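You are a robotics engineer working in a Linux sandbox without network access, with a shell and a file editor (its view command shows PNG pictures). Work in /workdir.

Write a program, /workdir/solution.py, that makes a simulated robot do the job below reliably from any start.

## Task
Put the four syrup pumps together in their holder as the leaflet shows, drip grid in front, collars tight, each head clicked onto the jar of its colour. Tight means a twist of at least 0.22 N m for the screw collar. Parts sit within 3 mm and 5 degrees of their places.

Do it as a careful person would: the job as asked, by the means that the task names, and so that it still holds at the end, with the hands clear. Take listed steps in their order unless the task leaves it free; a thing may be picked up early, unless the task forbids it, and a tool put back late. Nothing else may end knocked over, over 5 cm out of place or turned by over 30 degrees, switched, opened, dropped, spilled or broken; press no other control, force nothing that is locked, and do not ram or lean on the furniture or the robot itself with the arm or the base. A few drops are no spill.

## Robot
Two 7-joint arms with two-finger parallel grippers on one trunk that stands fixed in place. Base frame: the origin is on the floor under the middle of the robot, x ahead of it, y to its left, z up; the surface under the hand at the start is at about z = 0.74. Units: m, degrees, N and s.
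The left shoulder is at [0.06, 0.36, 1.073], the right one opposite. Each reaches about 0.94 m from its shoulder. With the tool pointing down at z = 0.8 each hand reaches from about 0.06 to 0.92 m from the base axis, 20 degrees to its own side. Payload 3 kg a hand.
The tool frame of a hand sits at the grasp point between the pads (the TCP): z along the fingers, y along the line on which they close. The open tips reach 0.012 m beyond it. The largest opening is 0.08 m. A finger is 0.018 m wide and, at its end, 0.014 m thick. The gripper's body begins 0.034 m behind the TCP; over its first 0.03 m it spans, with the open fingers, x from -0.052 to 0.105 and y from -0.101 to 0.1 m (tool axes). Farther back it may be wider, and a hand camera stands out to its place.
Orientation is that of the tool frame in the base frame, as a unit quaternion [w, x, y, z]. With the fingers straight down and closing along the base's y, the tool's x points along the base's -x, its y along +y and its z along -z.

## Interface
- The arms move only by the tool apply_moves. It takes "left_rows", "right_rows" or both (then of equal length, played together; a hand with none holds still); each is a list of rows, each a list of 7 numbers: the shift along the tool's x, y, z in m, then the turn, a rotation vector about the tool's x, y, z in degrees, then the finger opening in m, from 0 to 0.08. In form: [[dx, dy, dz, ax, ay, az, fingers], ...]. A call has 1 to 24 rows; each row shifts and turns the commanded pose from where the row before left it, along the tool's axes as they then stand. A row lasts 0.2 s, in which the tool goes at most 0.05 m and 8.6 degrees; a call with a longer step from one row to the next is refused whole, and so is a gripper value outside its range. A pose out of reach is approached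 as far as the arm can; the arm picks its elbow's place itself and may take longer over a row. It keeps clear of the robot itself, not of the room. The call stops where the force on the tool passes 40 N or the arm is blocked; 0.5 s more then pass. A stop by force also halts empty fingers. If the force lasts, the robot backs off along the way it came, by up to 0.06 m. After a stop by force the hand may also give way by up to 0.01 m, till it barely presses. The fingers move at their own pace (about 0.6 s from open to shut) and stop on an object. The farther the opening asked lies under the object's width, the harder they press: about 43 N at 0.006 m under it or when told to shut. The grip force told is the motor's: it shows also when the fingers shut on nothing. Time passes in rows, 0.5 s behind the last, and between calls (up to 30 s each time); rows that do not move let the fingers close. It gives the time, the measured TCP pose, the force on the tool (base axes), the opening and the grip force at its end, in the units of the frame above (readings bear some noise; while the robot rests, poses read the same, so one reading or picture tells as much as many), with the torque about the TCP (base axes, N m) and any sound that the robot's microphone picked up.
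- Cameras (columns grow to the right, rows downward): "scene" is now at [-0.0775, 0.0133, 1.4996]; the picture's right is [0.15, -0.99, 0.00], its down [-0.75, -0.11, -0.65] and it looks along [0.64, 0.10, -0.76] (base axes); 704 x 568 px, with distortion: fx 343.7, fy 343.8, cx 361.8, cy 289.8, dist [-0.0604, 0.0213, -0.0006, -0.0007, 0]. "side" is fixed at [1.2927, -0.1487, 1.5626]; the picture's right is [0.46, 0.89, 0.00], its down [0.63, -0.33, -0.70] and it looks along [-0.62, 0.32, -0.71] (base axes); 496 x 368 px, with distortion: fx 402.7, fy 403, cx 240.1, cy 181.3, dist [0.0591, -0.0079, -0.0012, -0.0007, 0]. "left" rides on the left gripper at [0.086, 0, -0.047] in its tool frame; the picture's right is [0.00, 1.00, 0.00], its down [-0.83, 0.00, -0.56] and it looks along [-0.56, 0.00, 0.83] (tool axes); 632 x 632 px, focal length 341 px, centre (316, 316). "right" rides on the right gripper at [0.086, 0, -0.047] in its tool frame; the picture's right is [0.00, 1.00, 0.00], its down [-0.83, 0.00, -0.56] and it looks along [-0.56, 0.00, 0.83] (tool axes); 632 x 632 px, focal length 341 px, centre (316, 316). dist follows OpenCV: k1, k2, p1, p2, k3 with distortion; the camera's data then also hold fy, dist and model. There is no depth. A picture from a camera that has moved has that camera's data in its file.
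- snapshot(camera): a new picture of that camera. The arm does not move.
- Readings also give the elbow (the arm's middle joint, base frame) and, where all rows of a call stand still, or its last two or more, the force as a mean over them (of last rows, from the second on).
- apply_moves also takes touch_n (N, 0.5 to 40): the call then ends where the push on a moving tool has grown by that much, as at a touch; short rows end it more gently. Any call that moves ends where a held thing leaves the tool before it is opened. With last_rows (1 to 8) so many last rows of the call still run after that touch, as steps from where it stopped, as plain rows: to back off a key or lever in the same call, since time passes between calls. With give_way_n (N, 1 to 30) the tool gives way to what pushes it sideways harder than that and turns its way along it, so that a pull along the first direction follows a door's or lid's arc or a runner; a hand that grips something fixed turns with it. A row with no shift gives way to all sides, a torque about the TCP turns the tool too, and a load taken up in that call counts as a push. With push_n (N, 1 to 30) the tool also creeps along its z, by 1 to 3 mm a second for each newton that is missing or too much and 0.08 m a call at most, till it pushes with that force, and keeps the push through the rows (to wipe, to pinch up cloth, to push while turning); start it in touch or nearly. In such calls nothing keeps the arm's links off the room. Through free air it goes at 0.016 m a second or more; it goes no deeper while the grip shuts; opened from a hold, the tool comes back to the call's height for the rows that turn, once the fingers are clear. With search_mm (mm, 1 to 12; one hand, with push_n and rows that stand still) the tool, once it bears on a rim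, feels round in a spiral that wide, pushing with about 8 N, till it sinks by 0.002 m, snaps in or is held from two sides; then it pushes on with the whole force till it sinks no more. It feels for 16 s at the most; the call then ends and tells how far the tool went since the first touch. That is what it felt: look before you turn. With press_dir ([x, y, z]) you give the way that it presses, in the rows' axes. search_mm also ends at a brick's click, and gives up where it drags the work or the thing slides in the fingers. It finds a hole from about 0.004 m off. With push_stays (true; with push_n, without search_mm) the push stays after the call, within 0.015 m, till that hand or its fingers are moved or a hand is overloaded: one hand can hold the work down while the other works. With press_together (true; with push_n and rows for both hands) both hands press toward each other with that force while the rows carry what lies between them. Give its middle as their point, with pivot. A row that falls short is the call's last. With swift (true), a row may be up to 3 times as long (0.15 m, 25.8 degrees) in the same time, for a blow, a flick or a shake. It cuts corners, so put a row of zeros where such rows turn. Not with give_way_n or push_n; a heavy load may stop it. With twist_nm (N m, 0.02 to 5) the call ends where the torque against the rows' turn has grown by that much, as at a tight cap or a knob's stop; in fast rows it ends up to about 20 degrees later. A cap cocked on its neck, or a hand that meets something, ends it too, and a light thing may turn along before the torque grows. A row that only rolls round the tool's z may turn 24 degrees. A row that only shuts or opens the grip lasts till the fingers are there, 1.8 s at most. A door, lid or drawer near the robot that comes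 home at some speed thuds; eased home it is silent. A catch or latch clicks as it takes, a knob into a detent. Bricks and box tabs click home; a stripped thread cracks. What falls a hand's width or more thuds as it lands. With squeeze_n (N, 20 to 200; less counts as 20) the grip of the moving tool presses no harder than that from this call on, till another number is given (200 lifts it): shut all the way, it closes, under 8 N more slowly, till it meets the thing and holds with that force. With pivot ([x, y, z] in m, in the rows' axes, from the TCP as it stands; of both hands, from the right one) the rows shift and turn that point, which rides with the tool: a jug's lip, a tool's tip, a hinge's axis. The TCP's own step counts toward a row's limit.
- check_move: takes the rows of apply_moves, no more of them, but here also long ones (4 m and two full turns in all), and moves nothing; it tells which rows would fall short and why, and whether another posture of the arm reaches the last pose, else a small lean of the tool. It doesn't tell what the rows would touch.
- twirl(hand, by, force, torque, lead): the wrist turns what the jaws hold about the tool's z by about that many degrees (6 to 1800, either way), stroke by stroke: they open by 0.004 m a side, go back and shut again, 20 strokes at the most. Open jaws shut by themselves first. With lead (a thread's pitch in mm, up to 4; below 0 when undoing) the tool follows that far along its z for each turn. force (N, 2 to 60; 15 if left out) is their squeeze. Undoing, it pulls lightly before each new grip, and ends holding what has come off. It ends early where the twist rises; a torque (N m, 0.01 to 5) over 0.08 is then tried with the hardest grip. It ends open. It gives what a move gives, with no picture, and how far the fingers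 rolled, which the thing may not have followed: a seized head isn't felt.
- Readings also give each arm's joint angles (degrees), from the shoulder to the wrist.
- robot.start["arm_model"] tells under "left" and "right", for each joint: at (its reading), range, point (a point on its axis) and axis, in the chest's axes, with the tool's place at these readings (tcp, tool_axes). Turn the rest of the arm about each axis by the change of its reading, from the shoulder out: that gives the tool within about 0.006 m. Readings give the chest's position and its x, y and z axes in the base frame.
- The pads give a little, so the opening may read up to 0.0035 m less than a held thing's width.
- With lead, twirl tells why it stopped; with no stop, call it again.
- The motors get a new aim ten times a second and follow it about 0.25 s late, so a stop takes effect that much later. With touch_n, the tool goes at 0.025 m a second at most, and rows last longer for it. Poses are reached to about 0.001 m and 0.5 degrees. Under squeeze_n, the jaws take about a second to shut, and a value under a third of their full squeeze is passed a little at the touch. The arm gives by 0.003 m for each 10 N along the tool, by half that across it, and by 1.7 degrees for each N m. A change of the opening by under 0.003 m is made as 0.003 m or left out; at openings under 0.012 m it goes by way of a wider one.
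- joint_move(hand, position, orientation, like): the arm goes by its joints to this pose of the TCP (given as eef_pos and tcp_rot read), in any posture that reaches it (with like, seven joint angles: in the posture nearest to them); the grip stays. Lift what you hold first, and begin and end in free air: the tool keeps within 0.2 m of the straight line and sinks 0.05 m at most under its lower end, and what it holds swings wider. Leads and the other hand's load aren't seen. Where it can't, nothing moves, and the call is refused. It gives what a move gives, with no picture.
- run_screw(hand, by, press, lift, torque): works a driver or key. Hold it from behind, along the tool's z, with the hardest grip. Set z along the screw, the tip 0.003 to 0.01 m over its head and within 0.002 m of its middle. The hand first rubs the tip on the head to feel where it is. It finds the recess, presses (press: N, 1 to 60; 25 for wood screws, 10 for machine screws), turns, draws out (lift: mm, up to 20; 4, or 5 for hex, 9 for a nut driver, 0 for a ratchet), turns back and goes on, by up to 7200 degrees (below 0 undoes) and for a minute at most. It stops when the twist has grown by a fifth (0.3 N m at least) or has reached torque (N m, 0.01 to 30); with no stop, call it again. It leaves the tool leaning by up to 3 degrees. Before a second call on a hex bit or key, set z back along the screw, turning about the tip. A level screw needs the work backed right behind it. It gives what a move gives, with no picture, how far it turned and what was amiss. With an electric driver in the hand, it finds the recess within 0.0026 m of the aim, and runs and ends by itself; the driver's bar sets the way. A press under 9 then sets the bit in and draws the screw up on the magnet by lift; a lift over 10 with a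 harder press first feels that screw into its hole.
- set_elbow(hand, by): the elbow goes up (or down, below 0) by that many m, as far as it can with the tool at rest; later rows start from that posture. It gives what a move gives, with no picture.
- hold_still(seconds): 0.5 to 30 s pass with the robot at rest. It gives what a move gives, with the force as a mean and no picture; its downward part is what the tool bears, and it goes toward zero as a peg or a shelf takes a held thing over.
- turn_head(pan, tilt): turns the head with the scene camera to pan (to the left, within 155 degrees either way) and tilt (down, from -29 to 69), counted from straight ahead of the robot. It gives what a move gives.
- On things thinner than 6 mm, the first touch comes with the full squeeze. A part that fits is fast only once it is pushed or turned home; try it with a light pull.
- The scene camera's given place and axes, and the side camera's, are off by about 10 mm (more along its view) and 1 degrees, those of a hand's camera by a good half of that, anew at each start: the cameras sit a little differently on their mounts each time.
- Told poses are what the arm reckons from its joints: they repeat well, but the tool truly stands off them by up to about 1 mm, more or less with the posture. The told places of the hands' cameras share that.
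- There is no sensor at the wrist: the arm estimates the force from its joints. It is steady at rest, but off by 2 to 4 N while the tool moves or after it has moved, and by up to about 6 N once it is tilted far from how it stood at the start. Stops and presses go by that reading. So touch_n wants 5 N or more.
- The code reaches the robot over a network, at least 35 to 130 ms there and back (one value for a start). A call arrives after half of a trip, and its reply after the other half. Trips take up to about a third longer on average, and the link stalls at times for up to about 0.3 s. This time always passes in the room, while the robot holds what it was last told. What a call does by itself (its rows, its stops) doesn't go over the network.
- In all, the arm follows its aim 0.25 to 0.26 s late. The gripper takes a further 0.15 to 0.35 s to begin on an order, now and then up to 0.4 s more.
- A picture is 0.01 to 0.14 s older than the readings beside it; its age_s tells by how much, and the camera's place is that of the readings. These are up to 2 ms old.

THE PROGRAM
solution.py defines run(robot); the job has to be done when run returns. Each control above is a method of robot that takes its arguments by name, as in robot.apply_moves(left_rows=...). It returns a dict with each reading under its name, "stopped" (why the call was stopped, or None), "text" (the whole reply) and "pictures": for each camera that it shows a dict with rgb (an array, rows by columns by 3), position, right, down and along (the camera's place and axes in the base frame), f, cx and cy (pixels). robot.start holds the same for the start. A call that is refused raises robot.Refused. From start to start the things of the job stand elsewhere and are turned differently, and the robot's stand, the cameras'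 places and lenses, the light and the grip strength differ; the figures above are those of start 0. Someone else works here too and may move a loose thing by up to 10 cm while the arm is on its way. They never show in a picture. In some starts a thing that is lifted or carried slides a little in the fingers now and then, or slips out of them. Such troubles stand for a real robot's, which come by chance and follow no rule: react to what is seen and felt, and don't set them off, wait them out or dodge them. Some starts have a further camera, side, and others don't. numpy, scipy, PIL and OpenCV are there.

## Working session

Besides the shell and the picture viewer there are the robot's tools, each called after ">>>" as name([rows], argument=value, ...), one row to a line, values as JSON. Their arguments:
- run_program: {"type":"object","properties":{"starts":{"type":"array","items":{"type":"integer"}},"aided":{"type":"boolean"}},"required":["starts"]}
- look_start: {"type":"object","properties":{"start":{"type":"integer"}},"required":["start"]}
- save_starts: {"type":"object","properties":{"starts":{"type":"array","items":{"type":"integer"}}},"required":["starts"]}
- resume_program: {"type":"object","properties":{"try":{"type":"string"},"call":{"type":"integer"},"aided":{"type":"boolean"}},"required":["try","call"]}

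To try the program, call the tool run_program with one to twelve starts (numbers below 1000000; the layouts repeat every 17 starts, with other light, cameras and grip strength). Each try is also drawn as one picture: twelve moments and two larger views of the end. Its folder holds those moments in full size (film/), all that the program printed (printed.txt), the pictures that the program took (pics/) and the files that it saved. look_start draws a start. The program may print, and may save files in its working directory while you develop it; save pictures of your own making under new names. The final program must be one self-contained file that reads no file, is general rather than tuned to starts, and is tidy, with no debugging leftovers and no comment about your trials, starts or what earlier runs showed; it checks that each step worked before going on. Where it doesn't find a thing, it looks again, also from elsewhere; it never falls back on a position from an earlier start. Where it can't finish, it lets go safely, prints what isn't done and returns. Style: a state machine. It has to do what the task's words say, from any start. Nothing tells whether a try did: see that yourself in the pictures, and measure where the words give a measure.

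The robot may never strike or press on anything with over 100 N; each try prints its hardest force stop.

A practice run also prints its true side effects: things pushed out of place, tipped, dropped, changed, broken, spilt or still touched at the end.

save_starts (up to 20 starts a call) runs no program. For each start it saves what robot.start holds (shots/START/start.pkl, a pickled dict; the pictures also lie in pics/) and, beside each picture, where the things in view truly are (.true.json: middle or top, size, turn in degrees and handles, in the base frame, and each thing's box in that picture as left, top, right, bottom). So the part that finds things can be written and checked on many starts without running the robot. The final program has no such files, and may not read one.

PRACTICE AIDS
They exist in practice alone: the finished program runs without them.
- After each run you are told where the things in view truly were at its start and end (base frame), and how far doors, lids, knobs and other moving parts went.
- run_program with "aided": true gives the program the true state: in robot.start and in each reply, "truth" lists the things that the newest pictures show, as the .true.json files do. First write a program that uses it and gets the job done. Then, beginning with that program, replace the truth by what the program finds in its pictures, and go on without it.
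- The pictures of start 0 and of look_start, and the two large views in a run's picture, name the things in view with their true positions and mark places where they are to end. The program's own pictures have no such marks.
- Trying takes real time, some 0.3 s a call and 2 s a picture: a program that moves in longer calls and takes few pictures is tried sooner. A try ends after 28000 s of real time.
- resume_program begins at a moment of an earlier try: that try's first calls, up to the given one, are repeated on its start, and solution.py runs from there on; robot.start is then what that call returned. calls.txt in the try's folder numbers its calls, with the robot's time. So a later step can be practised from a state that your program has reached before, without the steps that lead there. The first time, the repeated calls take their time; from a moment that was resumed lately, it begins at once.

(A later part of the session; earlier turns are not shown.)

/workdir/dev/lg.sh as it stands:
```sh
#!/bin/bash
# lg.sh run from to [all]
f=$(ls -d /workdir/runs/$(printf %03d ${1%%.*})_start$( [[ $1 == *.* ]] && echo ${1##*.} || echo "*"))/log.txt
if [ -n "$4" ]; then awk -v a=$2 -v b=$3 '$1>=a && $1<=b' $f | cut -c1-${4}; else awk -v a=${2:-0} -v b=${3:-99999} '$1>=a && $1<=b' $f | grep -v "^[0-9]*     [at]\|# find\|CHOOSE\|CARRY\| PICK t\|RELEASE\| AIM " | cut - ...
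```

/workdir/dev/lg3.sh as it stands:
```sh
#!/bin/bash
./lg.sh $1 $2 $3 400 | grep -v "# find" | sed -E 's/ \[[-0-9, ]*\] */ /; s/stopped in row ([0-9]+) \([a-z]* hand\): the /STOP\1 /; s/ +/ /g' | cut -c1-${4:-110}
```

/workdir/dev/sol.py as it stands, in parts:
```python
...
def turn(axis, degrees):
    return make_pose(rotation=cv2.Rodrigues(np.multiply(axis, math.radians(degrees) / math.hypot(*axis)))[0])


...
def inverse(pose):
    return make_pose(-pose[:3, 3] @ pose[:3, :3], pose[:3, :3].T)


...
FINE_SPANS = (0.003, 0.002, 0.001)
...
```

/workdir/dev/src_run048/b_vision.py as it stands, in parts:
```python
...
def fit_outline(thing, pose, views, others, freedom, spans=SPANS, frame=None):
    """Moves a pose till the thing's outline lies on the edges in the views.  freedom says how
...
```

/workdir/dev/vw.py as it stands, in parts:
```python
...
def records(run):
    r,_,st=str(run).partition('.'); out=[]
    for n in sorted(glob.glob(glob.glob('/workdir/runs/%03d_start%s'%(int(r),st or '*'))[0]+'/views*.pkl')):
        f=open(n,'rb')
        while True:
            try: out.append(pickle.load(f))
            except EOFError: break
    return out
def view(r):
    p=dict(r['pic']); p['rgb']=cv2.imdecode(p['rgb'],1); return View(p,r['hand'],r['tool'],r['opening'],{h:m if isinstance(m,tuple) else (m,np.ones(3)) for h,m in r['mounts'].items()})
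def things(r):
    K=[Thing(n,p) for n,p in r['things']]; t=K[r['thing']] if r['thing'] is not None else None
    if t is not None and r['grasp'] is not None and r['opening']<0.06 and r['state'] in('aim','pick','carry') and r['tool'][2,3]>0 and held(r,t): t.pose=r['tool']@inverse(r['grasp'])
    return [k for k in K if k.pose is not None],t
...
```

View /tmp/a.png

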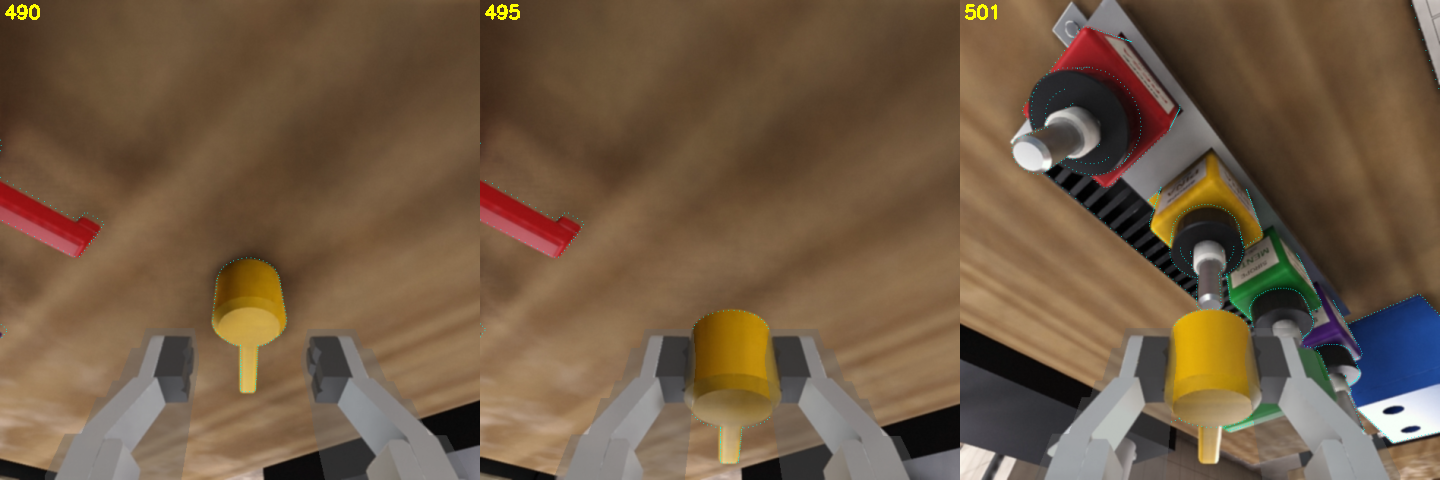

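```bash
cd /workdir; grep -n "any_way_round" src/*.py; sed -n '/^def any_way_round/,/^def look_alikes/p' src/d_search.py; sed -n '/def check_load/,/^    def [a-z_]*(self/p' src/g_job.py
```

```text
src/d_search.py:222:def any_way_round(fitter, thing, pose, *rest):
src/g_job.py:163:        fit = any_way_round(fit_outline, thing, thing.pose, views, self.known(thing), free, (0.008, 0.005, *FINE_SPANS))
src/g_job.py:181:            fit = any_way_round(fit_loose, thing, thing.pose, [view], self.known(thing), spans, share)
src/g_job.py:205:        near, far = [any_way_round(fit_outline, thing, view.tool @ inverse(move.grasp.pose), [view], self.known(thing),
def any_way_round(fitter, thing, pose, *rest):
    """A fitter's fit.  A head of which only the round part fits is tried with its spout turned every way."""
    fit = fitter(thing, pose, *rest)
    if thing.kind == "head" and 0.15 < fit.quality < 0.7:
        other = max((fitter(thing, pose @ turn(Z, yaw), *rest) for yaw in range(10, 360, 10)), key=quality_of)
        return other if other.quality > fit.quality + 0.15 else fit
    return fit


def look_alikes(thing):
    def check_load(self):
        """Takes up how the part now sits between the fingers, and gives the view that shows it."""
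        move, thing = self.move, self.move.thing
        self.check_grip()
        view, = self.rig.look(move.hand)
        spin_of = 3 if thing.kind == "head" else 0.5
        near, far = [any_way_round(fit_outline, thing, view.tool @ inverse(move.grasp.pose), [view], self.known(thing),
                                   (slide, 0.0003, slide, spin_of, swing, spin_of), spans, view.tool)
                     for slide, swing, spans in ((0.001, 2, FINE_SPANS),
                                                 (0.004, 6, (0.012, 0.008, 0.005, *FINE_SPANS)))]
        fit = far if far.quality > near.quality + 0.08 else near
        if fit.quality < 0.3 and fit.count > 15:
            raise Trouble(f"the {thing.name} is not seen between the fingers")
        if fit.count > 15 and thing.kind != "grid":  # seen end on, the grid shows its tilt too poorly
            move.grasp = self.placing.grasp = replace(move.grasp, pose=inverse(fit.pose) @ view.tool)
        thing.pose = view.tool @ inverse(move.grasp.pose)
        return view

    def clings(self, view):
```

```bash
cd /workdir/dev; ./lg3.sh 48.93 630 680 200 | head -70
```

```text
630 apply r 20 T26 [0.6459, -0.0851, 0.8966] [-3.5, 1.3, 14.5] 0.032 heard: snap
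631 apply r 2 [0.6457, -0.0852, 0.8965] [-2.0, 2.5, 8.3] 0.032 
631 RELEASE t1452 right red head
632 apply r 1 [0.6456, -0.0852, 0.8965] [-1.4, 1.7, 0.5] 0.0559 
633 apply r 9 [0.6444, -0.0859, 0.9616] [-0.6, 2.5, -3.3] 0.0559 
634 apply r 3 [0.6453, -0.0847, 0.9666] [-1.2, 0.1, -2.5] 0.0559 
636 # sits red head q0.97 n127 [ 0.8 0.9 -0.8] [-0.1 -0.3 0. ] 
636 CHOOSE t1458
636 plan CLICK left red head [ 0.645 -0.086 0.92 ] lean0 c0.0 cpu0
636 CLICK t1458 left red head
637 apply r 13 [0.6126, -0.3226, 1.0483] [-0.8, 3.0, -0.4] 0.0559 
638 apply r 13 [0.5791, -0.5595, 1.1307] [1.0, 3.8, -1.9] 0.0559 
639 apply l 17 [0.6446, -0.0864, 0.9897] [-2.5, 0.5, 3.4] 0.0 
640 apply l 14 T8 [0.6445, -0.0861, 0.9369] [-1.3, -3.0, 2.4] 0.0 
641 apply l 19 T6 [0.6449, -0.0862, 0.9208] [-0.8, -1.3, 4.3] 0.0 
642 apply l 10 [0.6449, -0.0867, 0.9204] [-3.6, 1.2, 14.7] 0.0 
643 apply l 2 [0.6449, -0.0866, 0.9204] [-1.3, 0.4, 7.6] 0.0 
644 apply l 9 [0.6442, -0.0863, 0.9866] [0.2, -2.1, -1.6] 0.0 
646 # sits red head q0.97 n130 [ 0.4 -1.5 -0.6] [ 0. -0.7 0.3] 
646 CHOOSE t1484
646 plan PICK right purple head [ 0.689 -0.32 0.757] lean0 c0.0 [ 0. 0. 17.] skew0 purple c0.5 cpu0
646 PICK t1484 right purple head
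647 apply l 17 [0.5808, 0.5614, 1.1277] [-0.6, 0.1, 0.3] 0.0 
648 apply r 13 [0.634, -0.4384, 1.0098] [-0.1, 2.3, -0.6] 0.046 
649 apply r 13 [0.6895, -0.3197, 0.8895] [-3.0, 2.2, -0.5] 0.046 
651 # sight purple head q0.96 n132 [0.2 0.4 0. ] [ 0. 0. -0.] 
652 apply r 24 T8 [0.6894, -0.3199, 0.7953] [-1.0, 2.6, -1.4] 0.046 
653 apply r 2 T8 [0.6891, -0.3193, 0.7876] [-1.4, 1.1, -0.5] 0.046 
655 # sight purple head q0.98 n122 [-0.3 0.1 0. ] [0. 0. 0.1] 
656 apply r 8 T8 [0.6893, -0.3202, 0.7572] [0.4, 1.0, -1.0] 0.046 
657 apply r 1 [0.6893, -0.3202, 0.7574] [0.6, 1.0, -0.9] 0.032 
658 apply r 5 [0.6888, -0.3199, 0.7875] [-0.8, 3.1, -2.4] 0.032 
660 # check_load purple head q1.00 n77 [-0.3 0.3 -0.3] [ 0.6 -1.1 0.5] 
660 # check_load purple head q0.97 n77 [-0.9 0.3 -0.7] [ 0.6 -1. 0.5] 
660 CARRY t1510 right purple head
660 !!! TROUBLE the purple head cannot be brought there as it is held
660 RECOVER t1510 right purple head
661 apply r 1 [0.6888, -0.3195, 0.7875] [-1.0, 3.0, -2.4] 0.032 
662 apply r 5 [0.6886, -0.3196, 0.8178] [-0.3, 2.8, -3.5] 0.032 
663 apply r 4 [0.6388, -0.3207, 0.7835] [-0.5, 3.2, -1.3] 0.032 
664 apply r 15 T6 [0.6391, -0.3192, 0.7575] [0.5, 2.3, 0.6] 0.032 STOP15 force on the tool changed by as much as was asked; the
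665 apply r 1 [0.6382, -0.3194, 0.7574] [0.1, 2.0, -0.1] 0.046 
666 apply r 15 [0.6377, -0.3193, 0.8903] [-0.5, 2.3, -2.0] 0.046 
666 SURVEY t1523
667 apply r 13 [0.608, -0.4403, 1.0099] [0.8, 2.6, -1.4] 0.046 
668 apply r 13 [0.5789, -0.5606, 1.1295] [-0.1, 3.4, -0.5] 0.046 
```

```bash
cd /workdir; sed -n '/    def carry/,/^    def aim/p' src/g_job.py; sed -n '150,200p' src/g_job.py; cd dev; ./lg3.sh 48.89 480 505 200 | head -50; ./lg3.sh 48.82 385 410 200 | head -50
```

```text
    def carry(self):
        if not self.carry_to([(self.placing.seat, self.placing.target)]):
            raise Trouble(f"the {self.move.thing.name} cannot be brought there as it is held")
        return State.AIM

    def carry_to(self, targets):
        for placing in self.planner(self.move.thing).placings([self.move], targets):
            if self.bring(placing.aim, placing.opening):
                self.placing = placing
                return True
        return False

    def aim(self):
                    self.note_seat(thing, seats)

    def note_seat(self, thing, seats):
        """Counts a part as fitted if it is found in one of the seats."""
        for seat, pose in seats:
            if within_play(thing, inverse(pose) @ thing.pose) and lean(thing.pose) < (12 if seat == "tray" else 6):
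                self.seats[thing] = seat

    def sits(self, thing, views):
        """Whether the views agree that a part is at its seat.  Notes where exactly it is, and
        that it is not fast if it stands too high."""
        level = thing.kind == "grid" and thing in self.fast
        free = (0.002, 0.002, 0, 0, 0, 1) if level else (0.003, 0.003, 0.003, 3, 3, 3)
        fit = any_way_round(fit_outline, thing, thing.pose, views, self.known(thing), free, (0.008, 0.005, *FINE_SPANS))
        off = inverse(self.seat_of(thing)) @ fit.pose
        if fit.count < 25:
            return True
        if fit.quality < 0.3 or not within_play(thing, off):
            return False
        thing.pose = shift(*apply(fit.pose - thing.pose, ANCHORS[thing.kind])[:2]) @ thing.pose
        if thing.kind == "head":
            thing.pose = thing.pose @ turn(Z, heading(fit.pose[:, 0]) - heading(thing.pose[:, 0]))
        if thing.kind in ("jar", "body"):
            return lean(off) < 7
        if off[2, 3] + THREAD * (thing.kind == "collar") > 0.0025:
            self.fast.discard(thing)
        return True

    def sight(self, thing, view):
        """Whether a view close by shows a loose thing about in its place.  Notes where exactly."""
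        for spans, share, least in ((SPANS, 1 / 3, 0.35), ((0.016, 0.012, *SPANS), 1, 0.65)):
            fit = any_way_round(fit_loose, thing, thing.pose, [view], self.known(thing), spans, share)
            if fit.quality > least:
                thing.pose = fit.pose
                return True
        return False

    def watch(self, view, but):
        """Makes sure that the loose things near a hand are still in their places."""
        for thing in self.known(but):
            if thing not in self.seats and thing.kind in STEPS and distance_over_table(thing.pose, view.tool) < 0.2:
                fit = fit_outline(thing, thing.pose, [view], self.known(thing), np.zeros(6), (0.003,))
                if fit.count > 30 and fit.quality < 0.2 and bare_share(view, thing, self.known(thing)) > 0.5:
                    raise Trouble(f"a {thing.name} nearby has moved")

    def check_grip(self):
        if not -0.004 < self.rig.opening(self.move.hand) - self.move.grasp.width < 0.004:
            raise Trouble(f"the fingers do not hold the {self.move.thing.name}")

    def check_load(self):
        """Takes up how the part now sits between the fingers, and gives the view that shows it."""
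481 # sits green head q0.98 n125 [ 0.6 0.3 -1.1] [-0.7 0.8 0.2] 
481 CHOOSE t1180
481 plan PICK right yellow head [0.47 0.237 0.757] lean0 c0.0 [ 0. 0. 17.] skew0 yellow c0.2 cpu1
481 PICK t1180 right yellow head
482 apply l 13 [0.6181, 0.2322, 1.0599] [-0.4, -0.5, -0.1] 0.0 
483 apply l 13 [0.5784, 0.5596, 1.1299] [0.4, -2.3, -1.8] 0.0 
484 apply r 21 [0.4723, 0.2378, 0.8897] [-0.8, -1.0, -0.7] 0.046 
486 # sight yellow head q0.97 n129 [-0.1 -0.1 0. ] [ 0. 0. -0.3] 
487 apply r 24 T8 [0.4689, 0.2372, 0.7958] [0.4, -1.1, -0.1] 0.046 
488 apply r 2 T8 [0.4689, 0.2371, 0.7881] [-0.9, -0.2, 0.2] 0.046 
490 # sight yellow head q0.59 n128 [-0.3 0.3 0. ] [0. 0. 0.5] 
491 apply r 8 T8 [0.4687, 0.2378, 0.7568] [-0.5, -0.4, -0.1] 0.046 
492 apply r 1 [0.4686, 0.2378, 0.7569] [-0.5, -0.5, -0.1] 0.032 
493 apply r 5 [0.4693, 0.2372, 0.7871] [1.1, -0.2, -1.0] 0.032 
495 # check_load yellow head q0.23 n87 [ 0.1 -0.1 -0.2] [-0.2 0.1 0. ] 
495 # check_load yellow head q0.23 n87 [ 0.2 -0.3 -0.2] [-0.3 -0.1 0. ] 
495 CARRY t1208 right yellow head
496 apply r 5 [0.4685, 0.2371, 0.8873] [0.3, -1.3, -1.5] 0.032 
497 apply r 18 [0.6545, -0.0044, 0.926] [-0.8, 0.3, 0.0] 0.032 
498 set_e r 0 [0.6544, -0.0036, 0.9267] [0.3, 1.0, -0.4] 0.032 
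498 AIM t1216 right yellow head
499 apply r 2 [0.6551, -0.005, 0.9269] [0.4, 1.0, 0.0] 0.032 
501 # check_load yellow head q0.45 n42 [ 0. -0. -0.] [ 0. -0.1 0. ] 
501 # check_load yellow head q0.46 n41 [0.1 0.1 0. ] [ 0.4 -0.4 0. ] 
501 # aim collar q0.60 n125 [-0.1 -1.6 0. ] [0. 0. 0.] 
501 FIT t1218 right yellow head
502 apply r 6 T6 [0.6551, -0.0057, 0.9169] [0.8, 1.8, -1.1] 0.032 
503 apply r 15 T6 [0.6552, -0.0058, 0.9059] [-0.4, -0.1, 0.3] 0.032 STOP12 force on the tool changed by as much as was asked; the
504 apply r 20 T26 [0.6551, -0.0059, 0.8968] [-3.4, -3.2, 17.4] 0.032 heard: snap
505 apply r 2 [0.6551, -0.0055, 0.8966] [-1.6, -2.2, 10.4] 0.032 
505 RELEASE t1229 right yellow head
385 apply l 2 [0.6442, 0.0859, 0.9336] [-1.8, -2.3, -1.1] 0.043 
387 # check_load collar q0.94 n107 [ 0. -0.1 0.2] [ 0.5 -1. 0. ] 
387 # check_load collar q0.91 n107 [0.1 0. 0.1] [ 1.1 -2. 0. ] 
387 # aim body q0.96 n52 [-0.3 0.6 0. ] [0. 0. 0.] 
387 FIT t730 left collar
388 apply l 20 T6 [0.645, 0.0855, 0.8789] [-1.6, -0.2, 0.2] 0.043 
389 apply l 14 T7 [0.6453, 0.087, 0.8738] [-1.7, -1.4, 0.7] 0.043 STOP8 force on the tool changed by as much as was asked; the c
390 apply l 8 [0.6443, 0.0869, 0.9326] [0.1, -0.7, -0.7] 0.043 
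390 AIM t740 left collar
391 apply l 2 [0.6441, 0.0853, 0.9323] [-1.2, 0.2, -1.2] 0.043 
393 # check_load collar q0.94 n107 [-0. -0.1 0. ] [ 0.3 -0.5 -0. ] 
393 # check_load collar q0.94 n107 [ 0.1 -0. -0.1] [ 0.7 -1.3 -0. ] 
393 # aim body q0.98 n50 [0.1 0.4 0. ] [0. 0. 0.] 
393 FIT t742 left collar
394 apply l 19 T6 [0.6467, 0.0847, 0.8784] [-1.1, 0.3, 1.4] 0.043 
395 apply l 13 T7 [0.6472, 0.0844, 0.871] [-1.1, -2.1, 1.2] 0.043 STOP8 force on the tool changed by as much as was asked; the c
396 apply l 8 [0.6473, 0.0844, 0.9329] [0.0, -0.8, -0.5] 0.043 
396 AIM t750 left collar
397 apply l 2 [0.6456, 0.0844, 0.9325] [-0.8, -1.2, 0.3] 0.043 
399 # check_load collar q0.90 n107 [ 0. 0.2 -0.2] [ 0.1 -0. -0. ] 
399 # check_load collar q0.88 n107 [ 0.4 0.4 -0.5] [ 0.4 -0.6 -0. ] 
399 # aim body q0.98 n50 [0.3 0. 0. ] [0. 0. 0.] 
399 FIT t752 left collar
400 apply l 19 T6 [0.6482, 0.0868, 0.8788] [-1.4, -1.2, -1.2] 0.043 
401 apply l 14 T7 [0.6479, 0.0857, 0.8706] [-2.7, -1.3, 0.5] 0.043 STOP10 force on the tool changed by as much as was asked; the 
402 apply l 8 [0.6483, 0.086, 0.933] [-3.7, -1.5, -1.4] 0.043 
402 !!! TROUBLE the collar does not go home
402 RECOVER t762 left collar
403 apply l 1 [0.6482, 0.086, 0.9328] [-3.7, -1.5, -1.3] 0.043 
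404 apply l 5 [0.6477, 0.0859, 0.9631] [-0.7, -0.5, -1.2] 0.043 
405 apply l 8 [0.5205, 0.0796, 0.8387] [-1.4, -2.5, 1.6] 0.043 
406 apply l 4 [0.5211, 0.0797, 0.7883] [-1.8, -0.3, -0.6] 0.043 
407 apply l 15 T6 [0.5194, 0.0792, 0.7634] [-1.9, 0.9, 2.8] 0.043 
408 apply l 1 [0.5194, 0.0801, 0.762] [-2.1, -0.5, 1.2] 0.058 
409 apply l 15 [0.5203, 0.0793, 0.8901] [-0.8, -0.1, -1.2] 0.058 
409 SURVEY t776
410 apply l 14 [0.5819, 0.5596, 1.1296] [-1.6, -0.7, -1.2] 0.058 
```

```bash
cd /workdir/dev; cat vw.py | head -60; cat instr.py | head -120
```

```text
from off import *
def records(run):
    r,_,st=str(run).partition('.'); out=[]
    for n in sorted(glob.glob(glob.glob('/workdir/runs/%03d_start%s'%(int(r),st or '*'))[0]+'/views*.pkl')):
        f=open(n,'rb')
        while True:
            try: out.append(pickle.load(f))
            except EOFError: break
    return out
def view(r):
    p=dict(r['pic']); p['rgb']=cv2.imdecode(p['rgb'],1); return View(p,r['hand'],r['tool'],r['opening'],{h:m if isinstance(m,tuple) else (m,np.ones(3)) for h,m in r['mounts'].items()})
def things(r):
    K=[Thing(n,p) for n,p in r['things']]; t=K[r['thing']] if r['thing'] is not None else None
    if t is not None and r['grasp'] is not None and r['opening']<0.06 and r['state'] in('aim','pick','carry') and r['tool'][2,3]>0 and held(r,t): t.pose=r['tool']@inverse(r['grasp'])
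    return [k for k in K if k.pose is not None],t
def held(r,t): return r['state']=='aim' or r['opening']<{'body':0.0235,'jar':0.058,'collar':0.046,'head':0.034,'grid':0.052}[t.kind] and (t.kind!='body' or abs(r['opening']-0.0254)>0.002 and abs(r['opening']-0.017)>0.002)
if __name__=='__main__':
    R={r['call']:r for r in records(sys.argv[1])}; ims=[]; crop='c' in sys.argv; raw='r' in sys.argv
    for c in [int(a) for a in sys.argv[2:] if a.isdigit()]:
        r=R[c]; v=view(r); K,t=things(r)
        im=overlay(v,[] if raw else K,2,(t.middle,200)) if crop else cv2.resize(overlay(v,[] if raw else K),(480,480),interpolation=cv2.INTER_AREA)
        im=np.ascontiguousarray(im); cv2.putText(im,str(c),(4,18),0,.6,(255,255,0),2); ims.append(im)
    sheet(ims,3)


# ================= development instrumentation
import pickle as _pk, time as _tm, base64 as _b64, zlib as _zl
np.set_printoptions(precision=4, suppress=True, linewidth=200)
MAXS=9; MAXT=4500
class _Dev: surveys=0; t0=_tm.time(); calls=0; log=open('log.txt','w'); views=[]; state=''; states={}; truth={}
def L(*a): print(_Dev.calls,*a,file=_Dev.log,flush=True)
class _Robot:
    def __init__(s,r): s._r=r; s.start=r.start; s.Refused=r.Refused
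    def __getattr__(s,n):
        f=getattr(s._r,n)
        def g(**k):
            r=f(**k); _Dev.calls+=1
            if n=='snapshot':
                p=dict(r['pictures'][k['camera']]); p['rgb']=cv2.imencode('.jpg',p['rgb'],[cv2.IMWRITE_JPEG_QUALITY,97,cv2.IMWRITE_JPEG_SAMPLING_FACTOR,cv2.IMWRITE_JPEG_SAMPLING_FACTOR_444])[1]
                j=_Dev.job; h=k['camera']
                _pk.dump(dict(call=_Dev.calls,state=_Dev.state,hand=h,pic=p,tool=j.rig.pose(h),opening=j.rig.opening(h),truth=r.get('truth'),mounts=dict(j.rig.cameras),
                   things=[(t.name,t.pose) for t in j.things],thing=j.things.index(j.move.thing) if j.move else None,grasp=j.move.grasp.pose if j.move and j.move.grasp else None),_Dev.vf); _Dev.vf.flush(); _Dev.vf=_Dev.vf if _Dev.vf.tell()<3e7 else open('views%05d.pkl'%_Dev.calls,'wb')
                _Dev.truth=r.get('truth')
            elif n not in('hold_still','check_move'):
                hs=[h for h in HANDS if h+'_rows' in k or k.get('hand')==h]
                if len(hs)==1:
                    h=hs[0]; heard=[l[:90] for l in r['text'].split('\n') if l.startswith(('heard','fingers rolled','note','short')) or 'stopped' in l and 'None' not in l]
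                    L('   ',n[:5],h[0],len(k.get(h+'_rows',[])),'T%s'%k.get('touch_n','') if 'touch_n' in k else '',r[h+'_eef_pos'],r[h+'_force'],r[h+'_opening'],[round(a) for a in r[h+'_joint angles']],*heard)
            return r
        return g
def _tp(t):
    n=t['name']; c=np.array(t['centre']); yaw=t['yaw']; COL={'straw':'red','pinea':'yellow','mint ':'green','grape':'purple'}
    if 'jar' in n: return COL[n[:5]]+' jar',c
    if 'head' in n: return n.split()[0]+' head',c
    return next((k for k in ('collar','grid','body') if k in n),n),c
_fo=fit_outline
def fit_outline(thing,pose,views,others,freedom,*a,**k):
    f=_fo(thing,pose,views,others,freedom,*a,**k)
    import sys; who=sys._getframe(1).f_code.co_name; fr_=sys._getframe(1)
    while fr_.f_code.co_name in("fit_loose","any_way_round","<listcomp>"): fr_=fr_.f_back
    who=fr_.f_code.co_name; who='check_load' if who.startswith('<') and sys._getframe(2).f_code.co_name=='check_load' else who
    if who in('sight','sits','check_load','aim') or who=='watch' and f.count>20 and f.quality<0.35:
        fr=k.get('frame'); fr=make_pose(apply(pose,thing.shape.middle)) if fr is None else fr; d=inverse(fr)@f.pose@inverse(pose)@fr
        m=apply(f.pose,thing.shape.middle); e=[c-m for n,c in map(_tp,_Dev.truth or []) if n==thing.name]
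        L('  #',who,thing.name,'q%.2f n%d'%(f.quality,f.count),(d[:3,3]*1e3).round(1),Rotation.from_matrix(d[:3,:3]).as_rotvec(True).round(1),'err %s'%(min(e,key=np.linalg.norm)*1e3).round(1) if e else '')
    return f
_find=find
def find(volume,name,*a):
    r=_find(volume,name,*a); L('  # find',name,[(round(f.quality,2),*f.pose[:3,3].round(3).tolist(),round(lean(f.pose))) for f in r]); return r
def _wrap(name):
    f=getattr(Job,name)
    def g(s):
        _Dev.state=name; m=s.move; t0=_tm.process_time()
        d={k:v for k,v in s.__dict__.items() if k!='rig' and not callable(v)}; d['rig']=(s.rig.cameras,s.rig.commanded,s.rig.fingers)
        _Dev.states[_Dev.calls,name]=_pk.dumps(_plain(d)); _pk.dump(_Dev.states,open('states.pkl','wb'))
        L(name.upper(),'t%.0f'%s.rig.readings['time'],*([m.hand,m.thing.name] if m and name!='choose' else []))
        try: r=f(s)
        except Trouble as e: L('!!! TROUBLE',e); raise
        if name=='choose' and s.move:
            m=s.move; t=m.poses[0]; L('  plan',r.name,m.hand,m.thing.name,t[:3,3].round(3),'lean%.0f c%.1f'%(180-lean(t),m.cost),*([(m.grasp.pose[:3,3]*1e3).round(),'skew%.0f'%angle(m.grasp.swing,np.eye(4)),s.placing.seat,'c%.1f'%s.placing.cost] if s.placing else []),'cpu%.0f'%(_tm.process_time()-t0))
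        _Dev.surveys+=name=='survey'
        if _Dev.surveys>=MAXS and name=='survey' or _tm.time()-_Dev.t0>MAXT or STOP and STOP(s,name,r): print('dev stop'); return State.END
        return r
    setattr(Job,name,g)
def _plain(o,memo=None):
    memo={} if memo is None else memo
    if id(o) in memo: return memo[id(o)]
    if isinstance(o,(Thing,Move,Grasp,Arm)):
        r=memo[id(o)]={'__c':type(o).__name__}; r.update({k:_plain(v,memo) for k,v in o.__dict__.items()}); return r
    if isinstance(o,dict): return {'__d':[(_plain(k,memo),_plain(v,memo)) for k,v in o.items()]}
    if isinstance(o,set): return {'__s':[_plain(v,memo) for v in o]}
    if isinstance(o,(list,tuple)): return type(o)(_plain(v,memo) for v in o)
    return o
def _unplain(o,memo):
    if isinstance(o,dict):
        if id(o) in memo: return memo[id(o)]
        if '__c' in o:
            r=memo[id(o)]=object.__new__(globals()[o['__c']]); r.__dict__.update({k:_unplain(v,memo) for k,v in o.items() if k!='__c'}); return r
        if '__s' in o: return {_unplain(v,memo) for v in o['__s']}
        return {_unplain(k,memo):_unplain(v,memo) for k,v in o['__d']}
    if isinstance(o,(list,tuple)): return type(o)(_unplain(v,memo) for v in o)
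    return o
for _s in State:
    if _s is not State.END: _wrap(_s.name.lower())
STOP=None; RESUME=None; HOOK=None
def run(robot):
    robot=_Robot(robot); _Dev.vf=open('views.pkl','wb'); t0=_tm.time()
    if RESUME:
        _Dev.calls,first,blob=RESUME; j=_Dev.job=object.__new__(Job); d=_unplain(_pk.loads(_zl.decompress(_b64.b64decode(blob))),{})
        if 'left_eef_pos' not in robot.start: robot.start=robot._r.hold_still(seconds=0.5); _Dev.calls+=1
        mounts,cmd,fing=d.pop('rig'); j.__dict__.update({"replans":0,**d}); j.rig=Rig(robot); j.rig.cameras,j.rig.commanded,j.rig.fingers={h:m if isinstance(m,tuple) else (m,np.ones(3)) for h,m in mounts.items()},cmd,fing
        sv=j.survey
        def once(): del j.survey; return State[first.upper()]
        j.survey=once
    else: j=_Dev.job=Job(robot)
    if HOOK: HOOK(j)
    try: j.run()
    except Exception:
        import traceback; L(traceback.format_exc()); print('CRASH',traceback.format_exc()[-250:])
    print('calls',_Dev.calls,'t %.0f real %.0f cpu %.0f'%(j.rig.readings['time'],_tm.time()-t0,_tm.process_time()))
```

```bash
cd /workdir/dev; ./lg3.sh 48.82 366 386 160 | head -30; echo ...; ./lg3.sh 48.82 440 490 160 | grep -v "# find" | head -60; sed -n '/    def aim/,/^    def release/p' ../src/g_job.py
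```

```text
366 apply l 2 [0.645, 0.0853, 0.9318] [0.5, -0.6, 1.0] 0.043 
366 AIM t696 left collar
367 apply l 2 [0.645, 0.0852, 0.9321] [0.4, -0.7, 1.1] 0.043 
369 # check_load collar q0.91 n107 [0.1 0. 0.1] [ 0.1 -0.3 0. ] 
369 # check_load collar q0.90 n107 [ 0.3 0.1 -0.1] [ 0.3 -0.6 0. ] 
369 # aim body q1.00 n51 [0.1 0.4 0. ] [0. 0. 0.] 
369 FIT t698 left collar
370 apply l 19 T6 [0.6455, 0.0852, 0.878] [-1.8, -1.9, -0.4] 0.043 
371 apply l 13 T7 [0.6451, 0.0845, 0.8732] [-2.5, -0.1, -0.9] 0.043 STOP8 force on the tool changed by as much as was asked; the c
372 apply l 8 [0.6448, 0.0851, 0.9339] [-1.8, -1.1, 0.9] 0.043 
372 AIM t707 left collar
373 apply l 2 [0.6446, 0.0855, 0.9337] [-1.2, -1.7, 0.7] 0.043 
375 # check_load collar q0.92 n106 [0.2 0.2 0.3] [ 0.8 -1.2 -0. ] 
375 # check_load collar q0.93 n106 [ 0.5 0.4 -0. ] [ 1.5 -2.5 -0. ] 
375 # aim body q1.00 n53 [-0.6 0.5 0. ] [0. 0. 0.] 
375 FIT t709 left collar
376 apply l 20 T6 [0.6454, 0.0853, 0.8785] [-0.7, -1.2, 1.4] 0.043 
377 apply l 14 T7 [0.6471, 0.0868, 0.8731] [-2.3, -1.9, 1.2] 0.043 STOP8 force on the tool changed by as much as was asked; the c
378 apply l 8 [0.6459, 0.0872, 0.9325] [-0.9, -1.6, -1.8] 0.043 
378 AIM t718 left collar
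379 apply l 2 [0.644, 0.0848, 0.9325] [-1.6, -0.3, -1.3] 0.043 
381 # check_load collar q0.89 n107 [-0.1 0.1 -0.4] [-0.2 0.6 -0. ] 
381 # check_load collar q0.93 n107 [ 0.1 0.2 -0.5] [-0.3 0.7 0. ] 
381 # aim body q1.00 n50 [-0.3 0.7 0. ] [0. 0. 0.] 
381 FIT t720 left collar
382 apply l 19 T6 [0.6436, 0.0847, 0.8791] [-1.5, 0.4, -0.2] 0.043 
383 apply l 14 T7 [0.6446, 0.0856, 0.8733] [0.5, -0.4, 0.2] 0.043 STOP8 force on the tool changed by as much as was asked; the c
384 apply l 8 [0.645, 0.0857, 0.9338] [-1.9, -2.1, -1.1] 0.043 
384 AIM t728 left collar
385 apply l 2 [0.6442, 0.0859, 0.9336] [-1.8, -2.3, -1.1] 0.043 
...
448 # sits grid q0.75 n840 [ 0.6 -0.5 0. ] [0. 0. 0.1] 
448 # sits body q0.93 n818 [-0.3 -0.4 -0.7] [-0.1 0. -0.2] 
448 # sits body q0.96 n802 [-0.3 -0.8 -0.7] [-0.1 -0.1 0.2] 
448 # sits body q0.97 n781 [ 1.4 0. -0.8] [-0.3 -0.1 -0.1] 
448 # sits body q0.94 n764 [-0.2 -0.8 -0.9] [ 0.1 0. -0.1] 
448 CHOOSE t816
448 plan PICK right collar [0.519 0.078 0.764] lean0 c0.0 [ 0. 0. 24.] skew0 purple c0.7 cpu10
448 PICK t816 right collar
449 apply l 8 [0.5804, 0.5613, 1.1289] [-0.9, -1.0, -0.5] 0.08 
450 apply r 11 [0.5186, 0.0786, 0.8881] [0.3, -1.4, 0.0] 0.0578 
452 # sight collar q0.84 n153 [-0.3 0.3 0. ] [0. 0. 0.] 
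453 apply r 24 T8 [0.5188, 0.0782, 0.7961] [0.1, -0.9, 1.2] 0.0578 
455 # sight collar q0.86 n155 [-0.1 -0.1 0. ] [0. 0. 0.] 
456 apply r 8 T8 [0.5186, 0.0785, 0.7636] [0.6, -0.5, 2.0] 0.0578 
457 apply r 1 [0.5186, 0.0785, 0.7636] [0.5, 0.2, 1.7] 0.0426 
458 apply r 5 [0.5183, 0.0784, 0.7935] [0.5, 0.6, -0.9] 0.0426 
460 # check_load collar q0.75 n105 [ 0.2 -0.4 0. ] [-0.5 -0.3 -0. ] 
460 # check_load collar q0.72 n107 [ 0.7 -0.9 -0.5] [-1.3 -1.1 -0. ] 
460 CARRY t850 right collar
461 apply r 6 [0.5189, 0.078, 0.918] [-0.8, 0.9, -1.2] 0.0426 
462 apply r 6 [0.6471, 0.085, 0.932] [0.2, 0.3, -1.5] 0.0426 
462 AIM t854 right collar
463 apply r 2 [0.6469, 0.0849, 0.932] [0.1, 0.4, -1.2] 0.0426 
465 # check_load collar q0.65 n107 [-0. -0.1 -0.1] [ 0. 0. -0.] 
465 # check_load collar q0.64 n107 [ 0.2 -0.2 -0.3] [-0.2 -0.2 -0. ] 
465 # aim body q0.94 n51 [-0.3 0.1 0. ] [0. 0. 0.] 
465 FIT t856 right collar
466 apply r 19 T6 [0.646, 0.0854, 0.8806] [1.0, 0.4, 1.9] 0.0426 
467 apply r 15 T7 [0.6457, 0.0858, 0.8646] [-0.2, -0.1, 0.8] 0.0426 STOP15 force on the tool changed by as much as was asked; the
467 RELEASE t864 right collar
468 apply r 1 [0.6463, 0.0849, 0.8645] [0.0, 0.0, 0.5] 0.0676 
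469 apply r 9 [0.6455, 0.0845, 0.9344] [-0.2, -0.4, -2.1] 0.0676 
471 # sits collar q0.60 n126 [ 0. -0. 1.8] [ 0.1 -1.1 -0.1] 
471 CHOOSE t868
471 plan TIGHTEN left collar [0.646 0.085 0.865] lean0 c0.6 cpu0
471 TIGHTEN t868 left collar
472 apply r 17 [0.579, -0.5612, 1.1283] [0.6, 1.5, 0.1] 0.0676 
473 apply l 14 [0.647, 0.0844, 0.9358] [-2.9, 0.4, -1.0] 0.058 
474 apply l 18 T8 [0.6468, 0.0842, 0.8662] [-1.2, 0.5, -0.3] 0.058 
475 twirl l 0 [0.6456, 0.0861, 0.864] [-1.0, -1.9, -0.6] 0.0651 fingers rolled: 360.0
476 twirl l 0 [0.6453, 0.0856, 0.8608] [-2.6, -0.9, -0.6] 0.0651 fingers rolled: 360.0
477 twirl l 0 [0.6448, 0.0855, 0.8603] [-1.7, -1.3, -0.2] 0.0659 fingers rolled: 28.0 stopped: the twist at the wrist rose to the torque asked for
478 apply l 9 [0.6448, 0.0855, 0.9298] [-3.2, -0.3, -1.5] 0.0659 
480 # sits collar q0.84 n127 [-0.9 -0.1 0.2] [-0.1 -0.4 0.1] 
480 CHOOSE t960
480 plan PICK left collar [0.728 0.328 0.764] lean0 c0.0 [ 0. 0. 24.] skew0 green c0.8 cpu6
480 PICK t960 left collar
481 apply l 17 [0.7279, 0.3276, 0.8897] [-3.0, -1.9, 0.4] 0.058 
483 # sight collar q0.85 n153 [ 0. -0.1 0. ] [0. 0. 0.] 
484 apply l 24 T8 [0.7283, 0.3273, 0.7931] [-0.4, -1.6, 0.4] 0.058 
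486 # sight collar q0.91 n154 [-0.3 0. 0. ] [0. 0. 0.] 
487 apply l 8 T8 [0.7275, 0.3276, 0.7642] [-0.5, -1.2, 2.0] 0.058 
488 apply l 1 [0.7273, 0.3272, 0.764] [-0.6, -0.6, 0.4] 0.0422 
489 apply l 5 [0.7269, 0.3274, 0.7939] [-3.4, -0.9, -1.6] 0.042 
    def aim(self):
        placing, thing = self.placing, self.move.thing
        base = self.seated(BASES.get(thing.kind), placing.seat)
        for _ in range(3):
            self.rig.follow(placing.hand, [placing.aim], SLOW)
            view = self.check_load()
            self.watch(view, thing)
            if base:
                fit = fit_outline(base, base.pose, [view], self.known(base), (0.0015, 0.0015, 0, 0, 0, 0), FINE_SPANS)
                if fit.quality > 0.45 and fit.count > 25:
                    placing.target = shift(*(fit.pose - placing.target)[:2, 3]) @ placing.target
            if angle(placing.aim, view.tool) > 12:
                return State.CARRY
            if alike(placing.aim, view.tool, 0.002, 2):
                break
        return State.FIT

    def fit(self):
        """Each miss is followed by a new look and a try a little to one side."""
        placing, kind = self.placing, self.move.thing.kind
        (farther, across), closing = TRIES[self.misses], placing.home[:3, 1] * (1, 1, 0)
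        aside = ((farther + COLLAR_LEAD * (kind == "collar")) * np.cross(closing, Z) + across * closing) / 1000
        placing.target = shift(*aside) @ placing.target
        if placing.seat is None:
            fitted = self.lower(0.001 - placing.drop, 6) < placing.drop + 0.004
        elif kind == "grid":
            fitted = self.fit_grid()
        elif kind == "jar":
            fitted = self.fit_jar()
        elif kind == "head":
            fitted = self.lower(-0.02, 6) < 0.022 and self.lower(0, 6, 0.0015) < 0.0115 and self.press_head()
        else:
            fitted = self.lower(-0.014, 6, 0.003) < 0.016 and self.lower(0.004, 7, 0.0015) < 0.0025
        if fitted:
            return State.RELEASE
        placing.target = shift(*-aside) @ placing.target
        self.rig.follow(placing.hand, [at_height(self.rig.pose(placing.hand), placing.aim[2, 3])], SLOW)
        self.misses += 1
        if self.misses >= len(TRIES) or not placing.seat:
            raise Trouble(f"the {self.move.thing.name} does not go home")
        return State.AIM

    def fit_grid(self):
        hand = self.move.hand
        poses = [pose @ self.move.grasp.pose for pose in past_block(self.placing.target, self.holder.pose[:3, 0])]
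        self.rig.follow(hand, poses[:1], SLOW)
        if self.rig.push(hand, poses[1:2], 0.003, touch_n=8):
            return False
        self.rig.push(hand, poses[2:], 0.002, touch_n=8)
        return True

    def fit_jar(self):
        hand = self.move.hand
        poses = [pose @ self.move.grasp.pose for pose in corner_first(self.placing.target, self.move.grasp)]
        self.rig.follow(hand, poses[:1], SLOW)
        return (not self.rig.push(hand, poses[1:2], 0.003, touch_n=8)
                and not self.rig.push(hand, poses[2:], 0.002, touch_n=20) and self.lower(-0.001, 10, 0.003) < 0.004)

    def press_head(self):
        """Presses only so deep that the fingers cannot slide down past the head's rim."""
        self.lower(0.01, 26, 0.001)
        if self.rig.ease_off(self.move.hand):
            self.clicked.add(self.move.thing)
        return True

    def release(self):
```

```bash
cd /workdir/dev; python vw.py 48.82 387 393 399 c; cp /tmp/a.png /tmp/b.png
```

```text
(no output)
```

View /tmp/b.png

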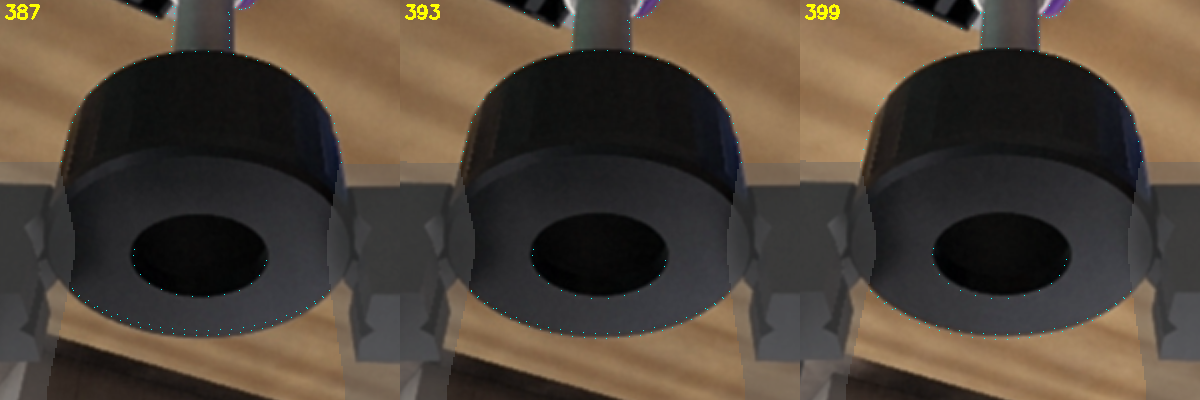

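```bash
cd /workdir/dev; cat > /tmp/t1.py <<'E'
from vw import *
R={r['call']:r for r in records('48.89')}
for c in (490,495):
    r=R[c]; v=view(r); K,t=things(r)
    O=[k for k in K if k is not t]
    if c==495:
        p=r['tool']@inverse(r['grasp'])
        for yaw in range(0,360,10):
            f=fit_outline(t,p@turn(Z,yaw),[v],O,(0.001,0.0003,0.001,3,2,3),FINE_SPANS,v.tool)
            print(yaw,'%.2f'%f.quality,f.count,'%.0f'%(f.quality*f.count),end=' | ')
E
PYTHONPATH=. python /tmp/t1.py; python vw.py 48.89 490 495 c; sed -n '/^def find_edges/,$p' ../src/b_vision.py
```

```text
def find_edges(view, points, outward, colours, span):
    """Looks across the outline for the edge of its colour, up to span away.  Gives how far out it
    lies, in m, how clear it is, from 0 to 1, and the size of a pixel there."""
    pixels = view.project(points)[0]
    across = unit((outward @ view.pose[:3, :3])[:, :2])
    pixel = 0.001 / np.maximum(np.sum((view.project(points + 0.001 * outward)[0] - pixels) * across, axis=1), 0.05)
    reach = np.clip(span / pixel, 2.5, 45)
    steps = np.arange(-math.ceil(reach.max()) - 3, math.ceil(reach.max()) + 4)
    where = (pixels[:, None] + steps[:, None] * across[:, None]).astype(np.float32)
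    rgb = cv2.remap(view.rgb, where, None, cv2.INTER_LINEAR, borderMode=cv2.BORDER_REPLICATE).astype(np.float32) / 255
    free = cv2.remap(view.free, where, None, cv2.INTER_NEAREST)
    hsv = cv2.cvtColor(rgb, cv2.COLOR_RGB2HSV)
    like = np.zeros(free.shape)
    for colour in set(colours):
        like[colours == colour] = likeness(hsv[colours == colour], colour)
    slope = np.linalg.norm(rgb[:, 2:] - rgb[:, :-2], axis=2)
    before, here, after = slope[:, 1:-3], slope[:, 2:-2], slope[:, 3:-1]
    inside = np.maximum(like[:, :-6], like[:, 1:-5])
    outside = np.minimum(like[:, 5:-1], like[:, 6:])
    clarity = here / (here + 0.04) * inside * (1 - 0.5 * outside) * free[:, 3:-3] * (here >= np.maximum(before, after))
    far = abs(steps[3:-3]) / reach[:, None]
    best = np.arange(len(points)), (clarity * (1 - 0.3 * far ** 2) * (far <= 1)).argmax(1)
    between = 0.5 * (after - before)[best] / np.maximum((2 * here - before - after)[best], 1e-4)
    return (steps[3:-3][best[1]] + between.clip(-0.5, 0.5)) * pixel, (clarity * (far <= 1))[best], pixel


@dataclass
class Fit:
    pose: np.ndarray
    quality: float  # the share of the outline in view that is really there
    count: int  # the points of the outline in view


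def fit_outline(thing, pose, views, others, freedom, spans=SPANS, frame=None):
    """Moves a pose till the thing's outline lies on the edges in the views.  freedom says how
    far it may go along and about the axes of frame (the base's, at the thing), in m and degrees."""
    frame = make_pose(apply(pose, thing.shape.middle)) if frame is None else frame
    scale = np.r_[freedom[:3], np.radians(freedom[3:])]
    start, change = inverse(frame) @ pose, np.zeros(6)
    for span in spans:
        pose = frame @ twist(change * scale) @ start
        rows = []
        for view in views:
            points, outward, colours = outline(view, thing, pose, others)
            if len(points):
                lever = np.cross(points - apply(frame, change[:3] * scale[:3]), outward)
                rates = np.c_[outward @ frame[:3, :3], lever @ frame[:3, :3]] * scale
                rows.append(np.c_[rates, np.transpose(find_edges(view, points, outward, colours, span))])
        if not rows:
            return Fit(pose, 0.0, 0)
        rates, (offset, clarity, pixel) = np.vstack(rows)[:, :6], np.vstack(rows)[:, 6:].T
        noise, step = np.hypot(0.0004, 0.7 * pixel), np.zeros(6)
        for width in (span / 2, span / 4, span / 8, 0, 0):
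            miss = offset - rates @ step
            weight = 0.1 * clarity / noise ** 2 / (1 + (miss / np.maximum(noise, width)) ** 2)
            step = np.linalg.solve((rates.T * weight) @ rates + np.eye(6), (rates.T * weight) @ offset - change)
        change += step
    found = (abs(offset - rates @ step) < 1.8 * noise) * ramp(clarity, 0.25, 0.3)
    return Fit(frame @ twist(change * scale) @ start, float(found.mean()), len(found))Traceback (most recent call last):
  File "/tmp/t1.py", line 1, in <module>
    from vw import *
  File "/workdir/dev/vw.py", line 1, in <module>
    from off import *
  File "/workdir/dev/off.py", line 3, in <module>
    import numpy as np, cv2
ModuleNotFoundError: No module named 'cv2'
```

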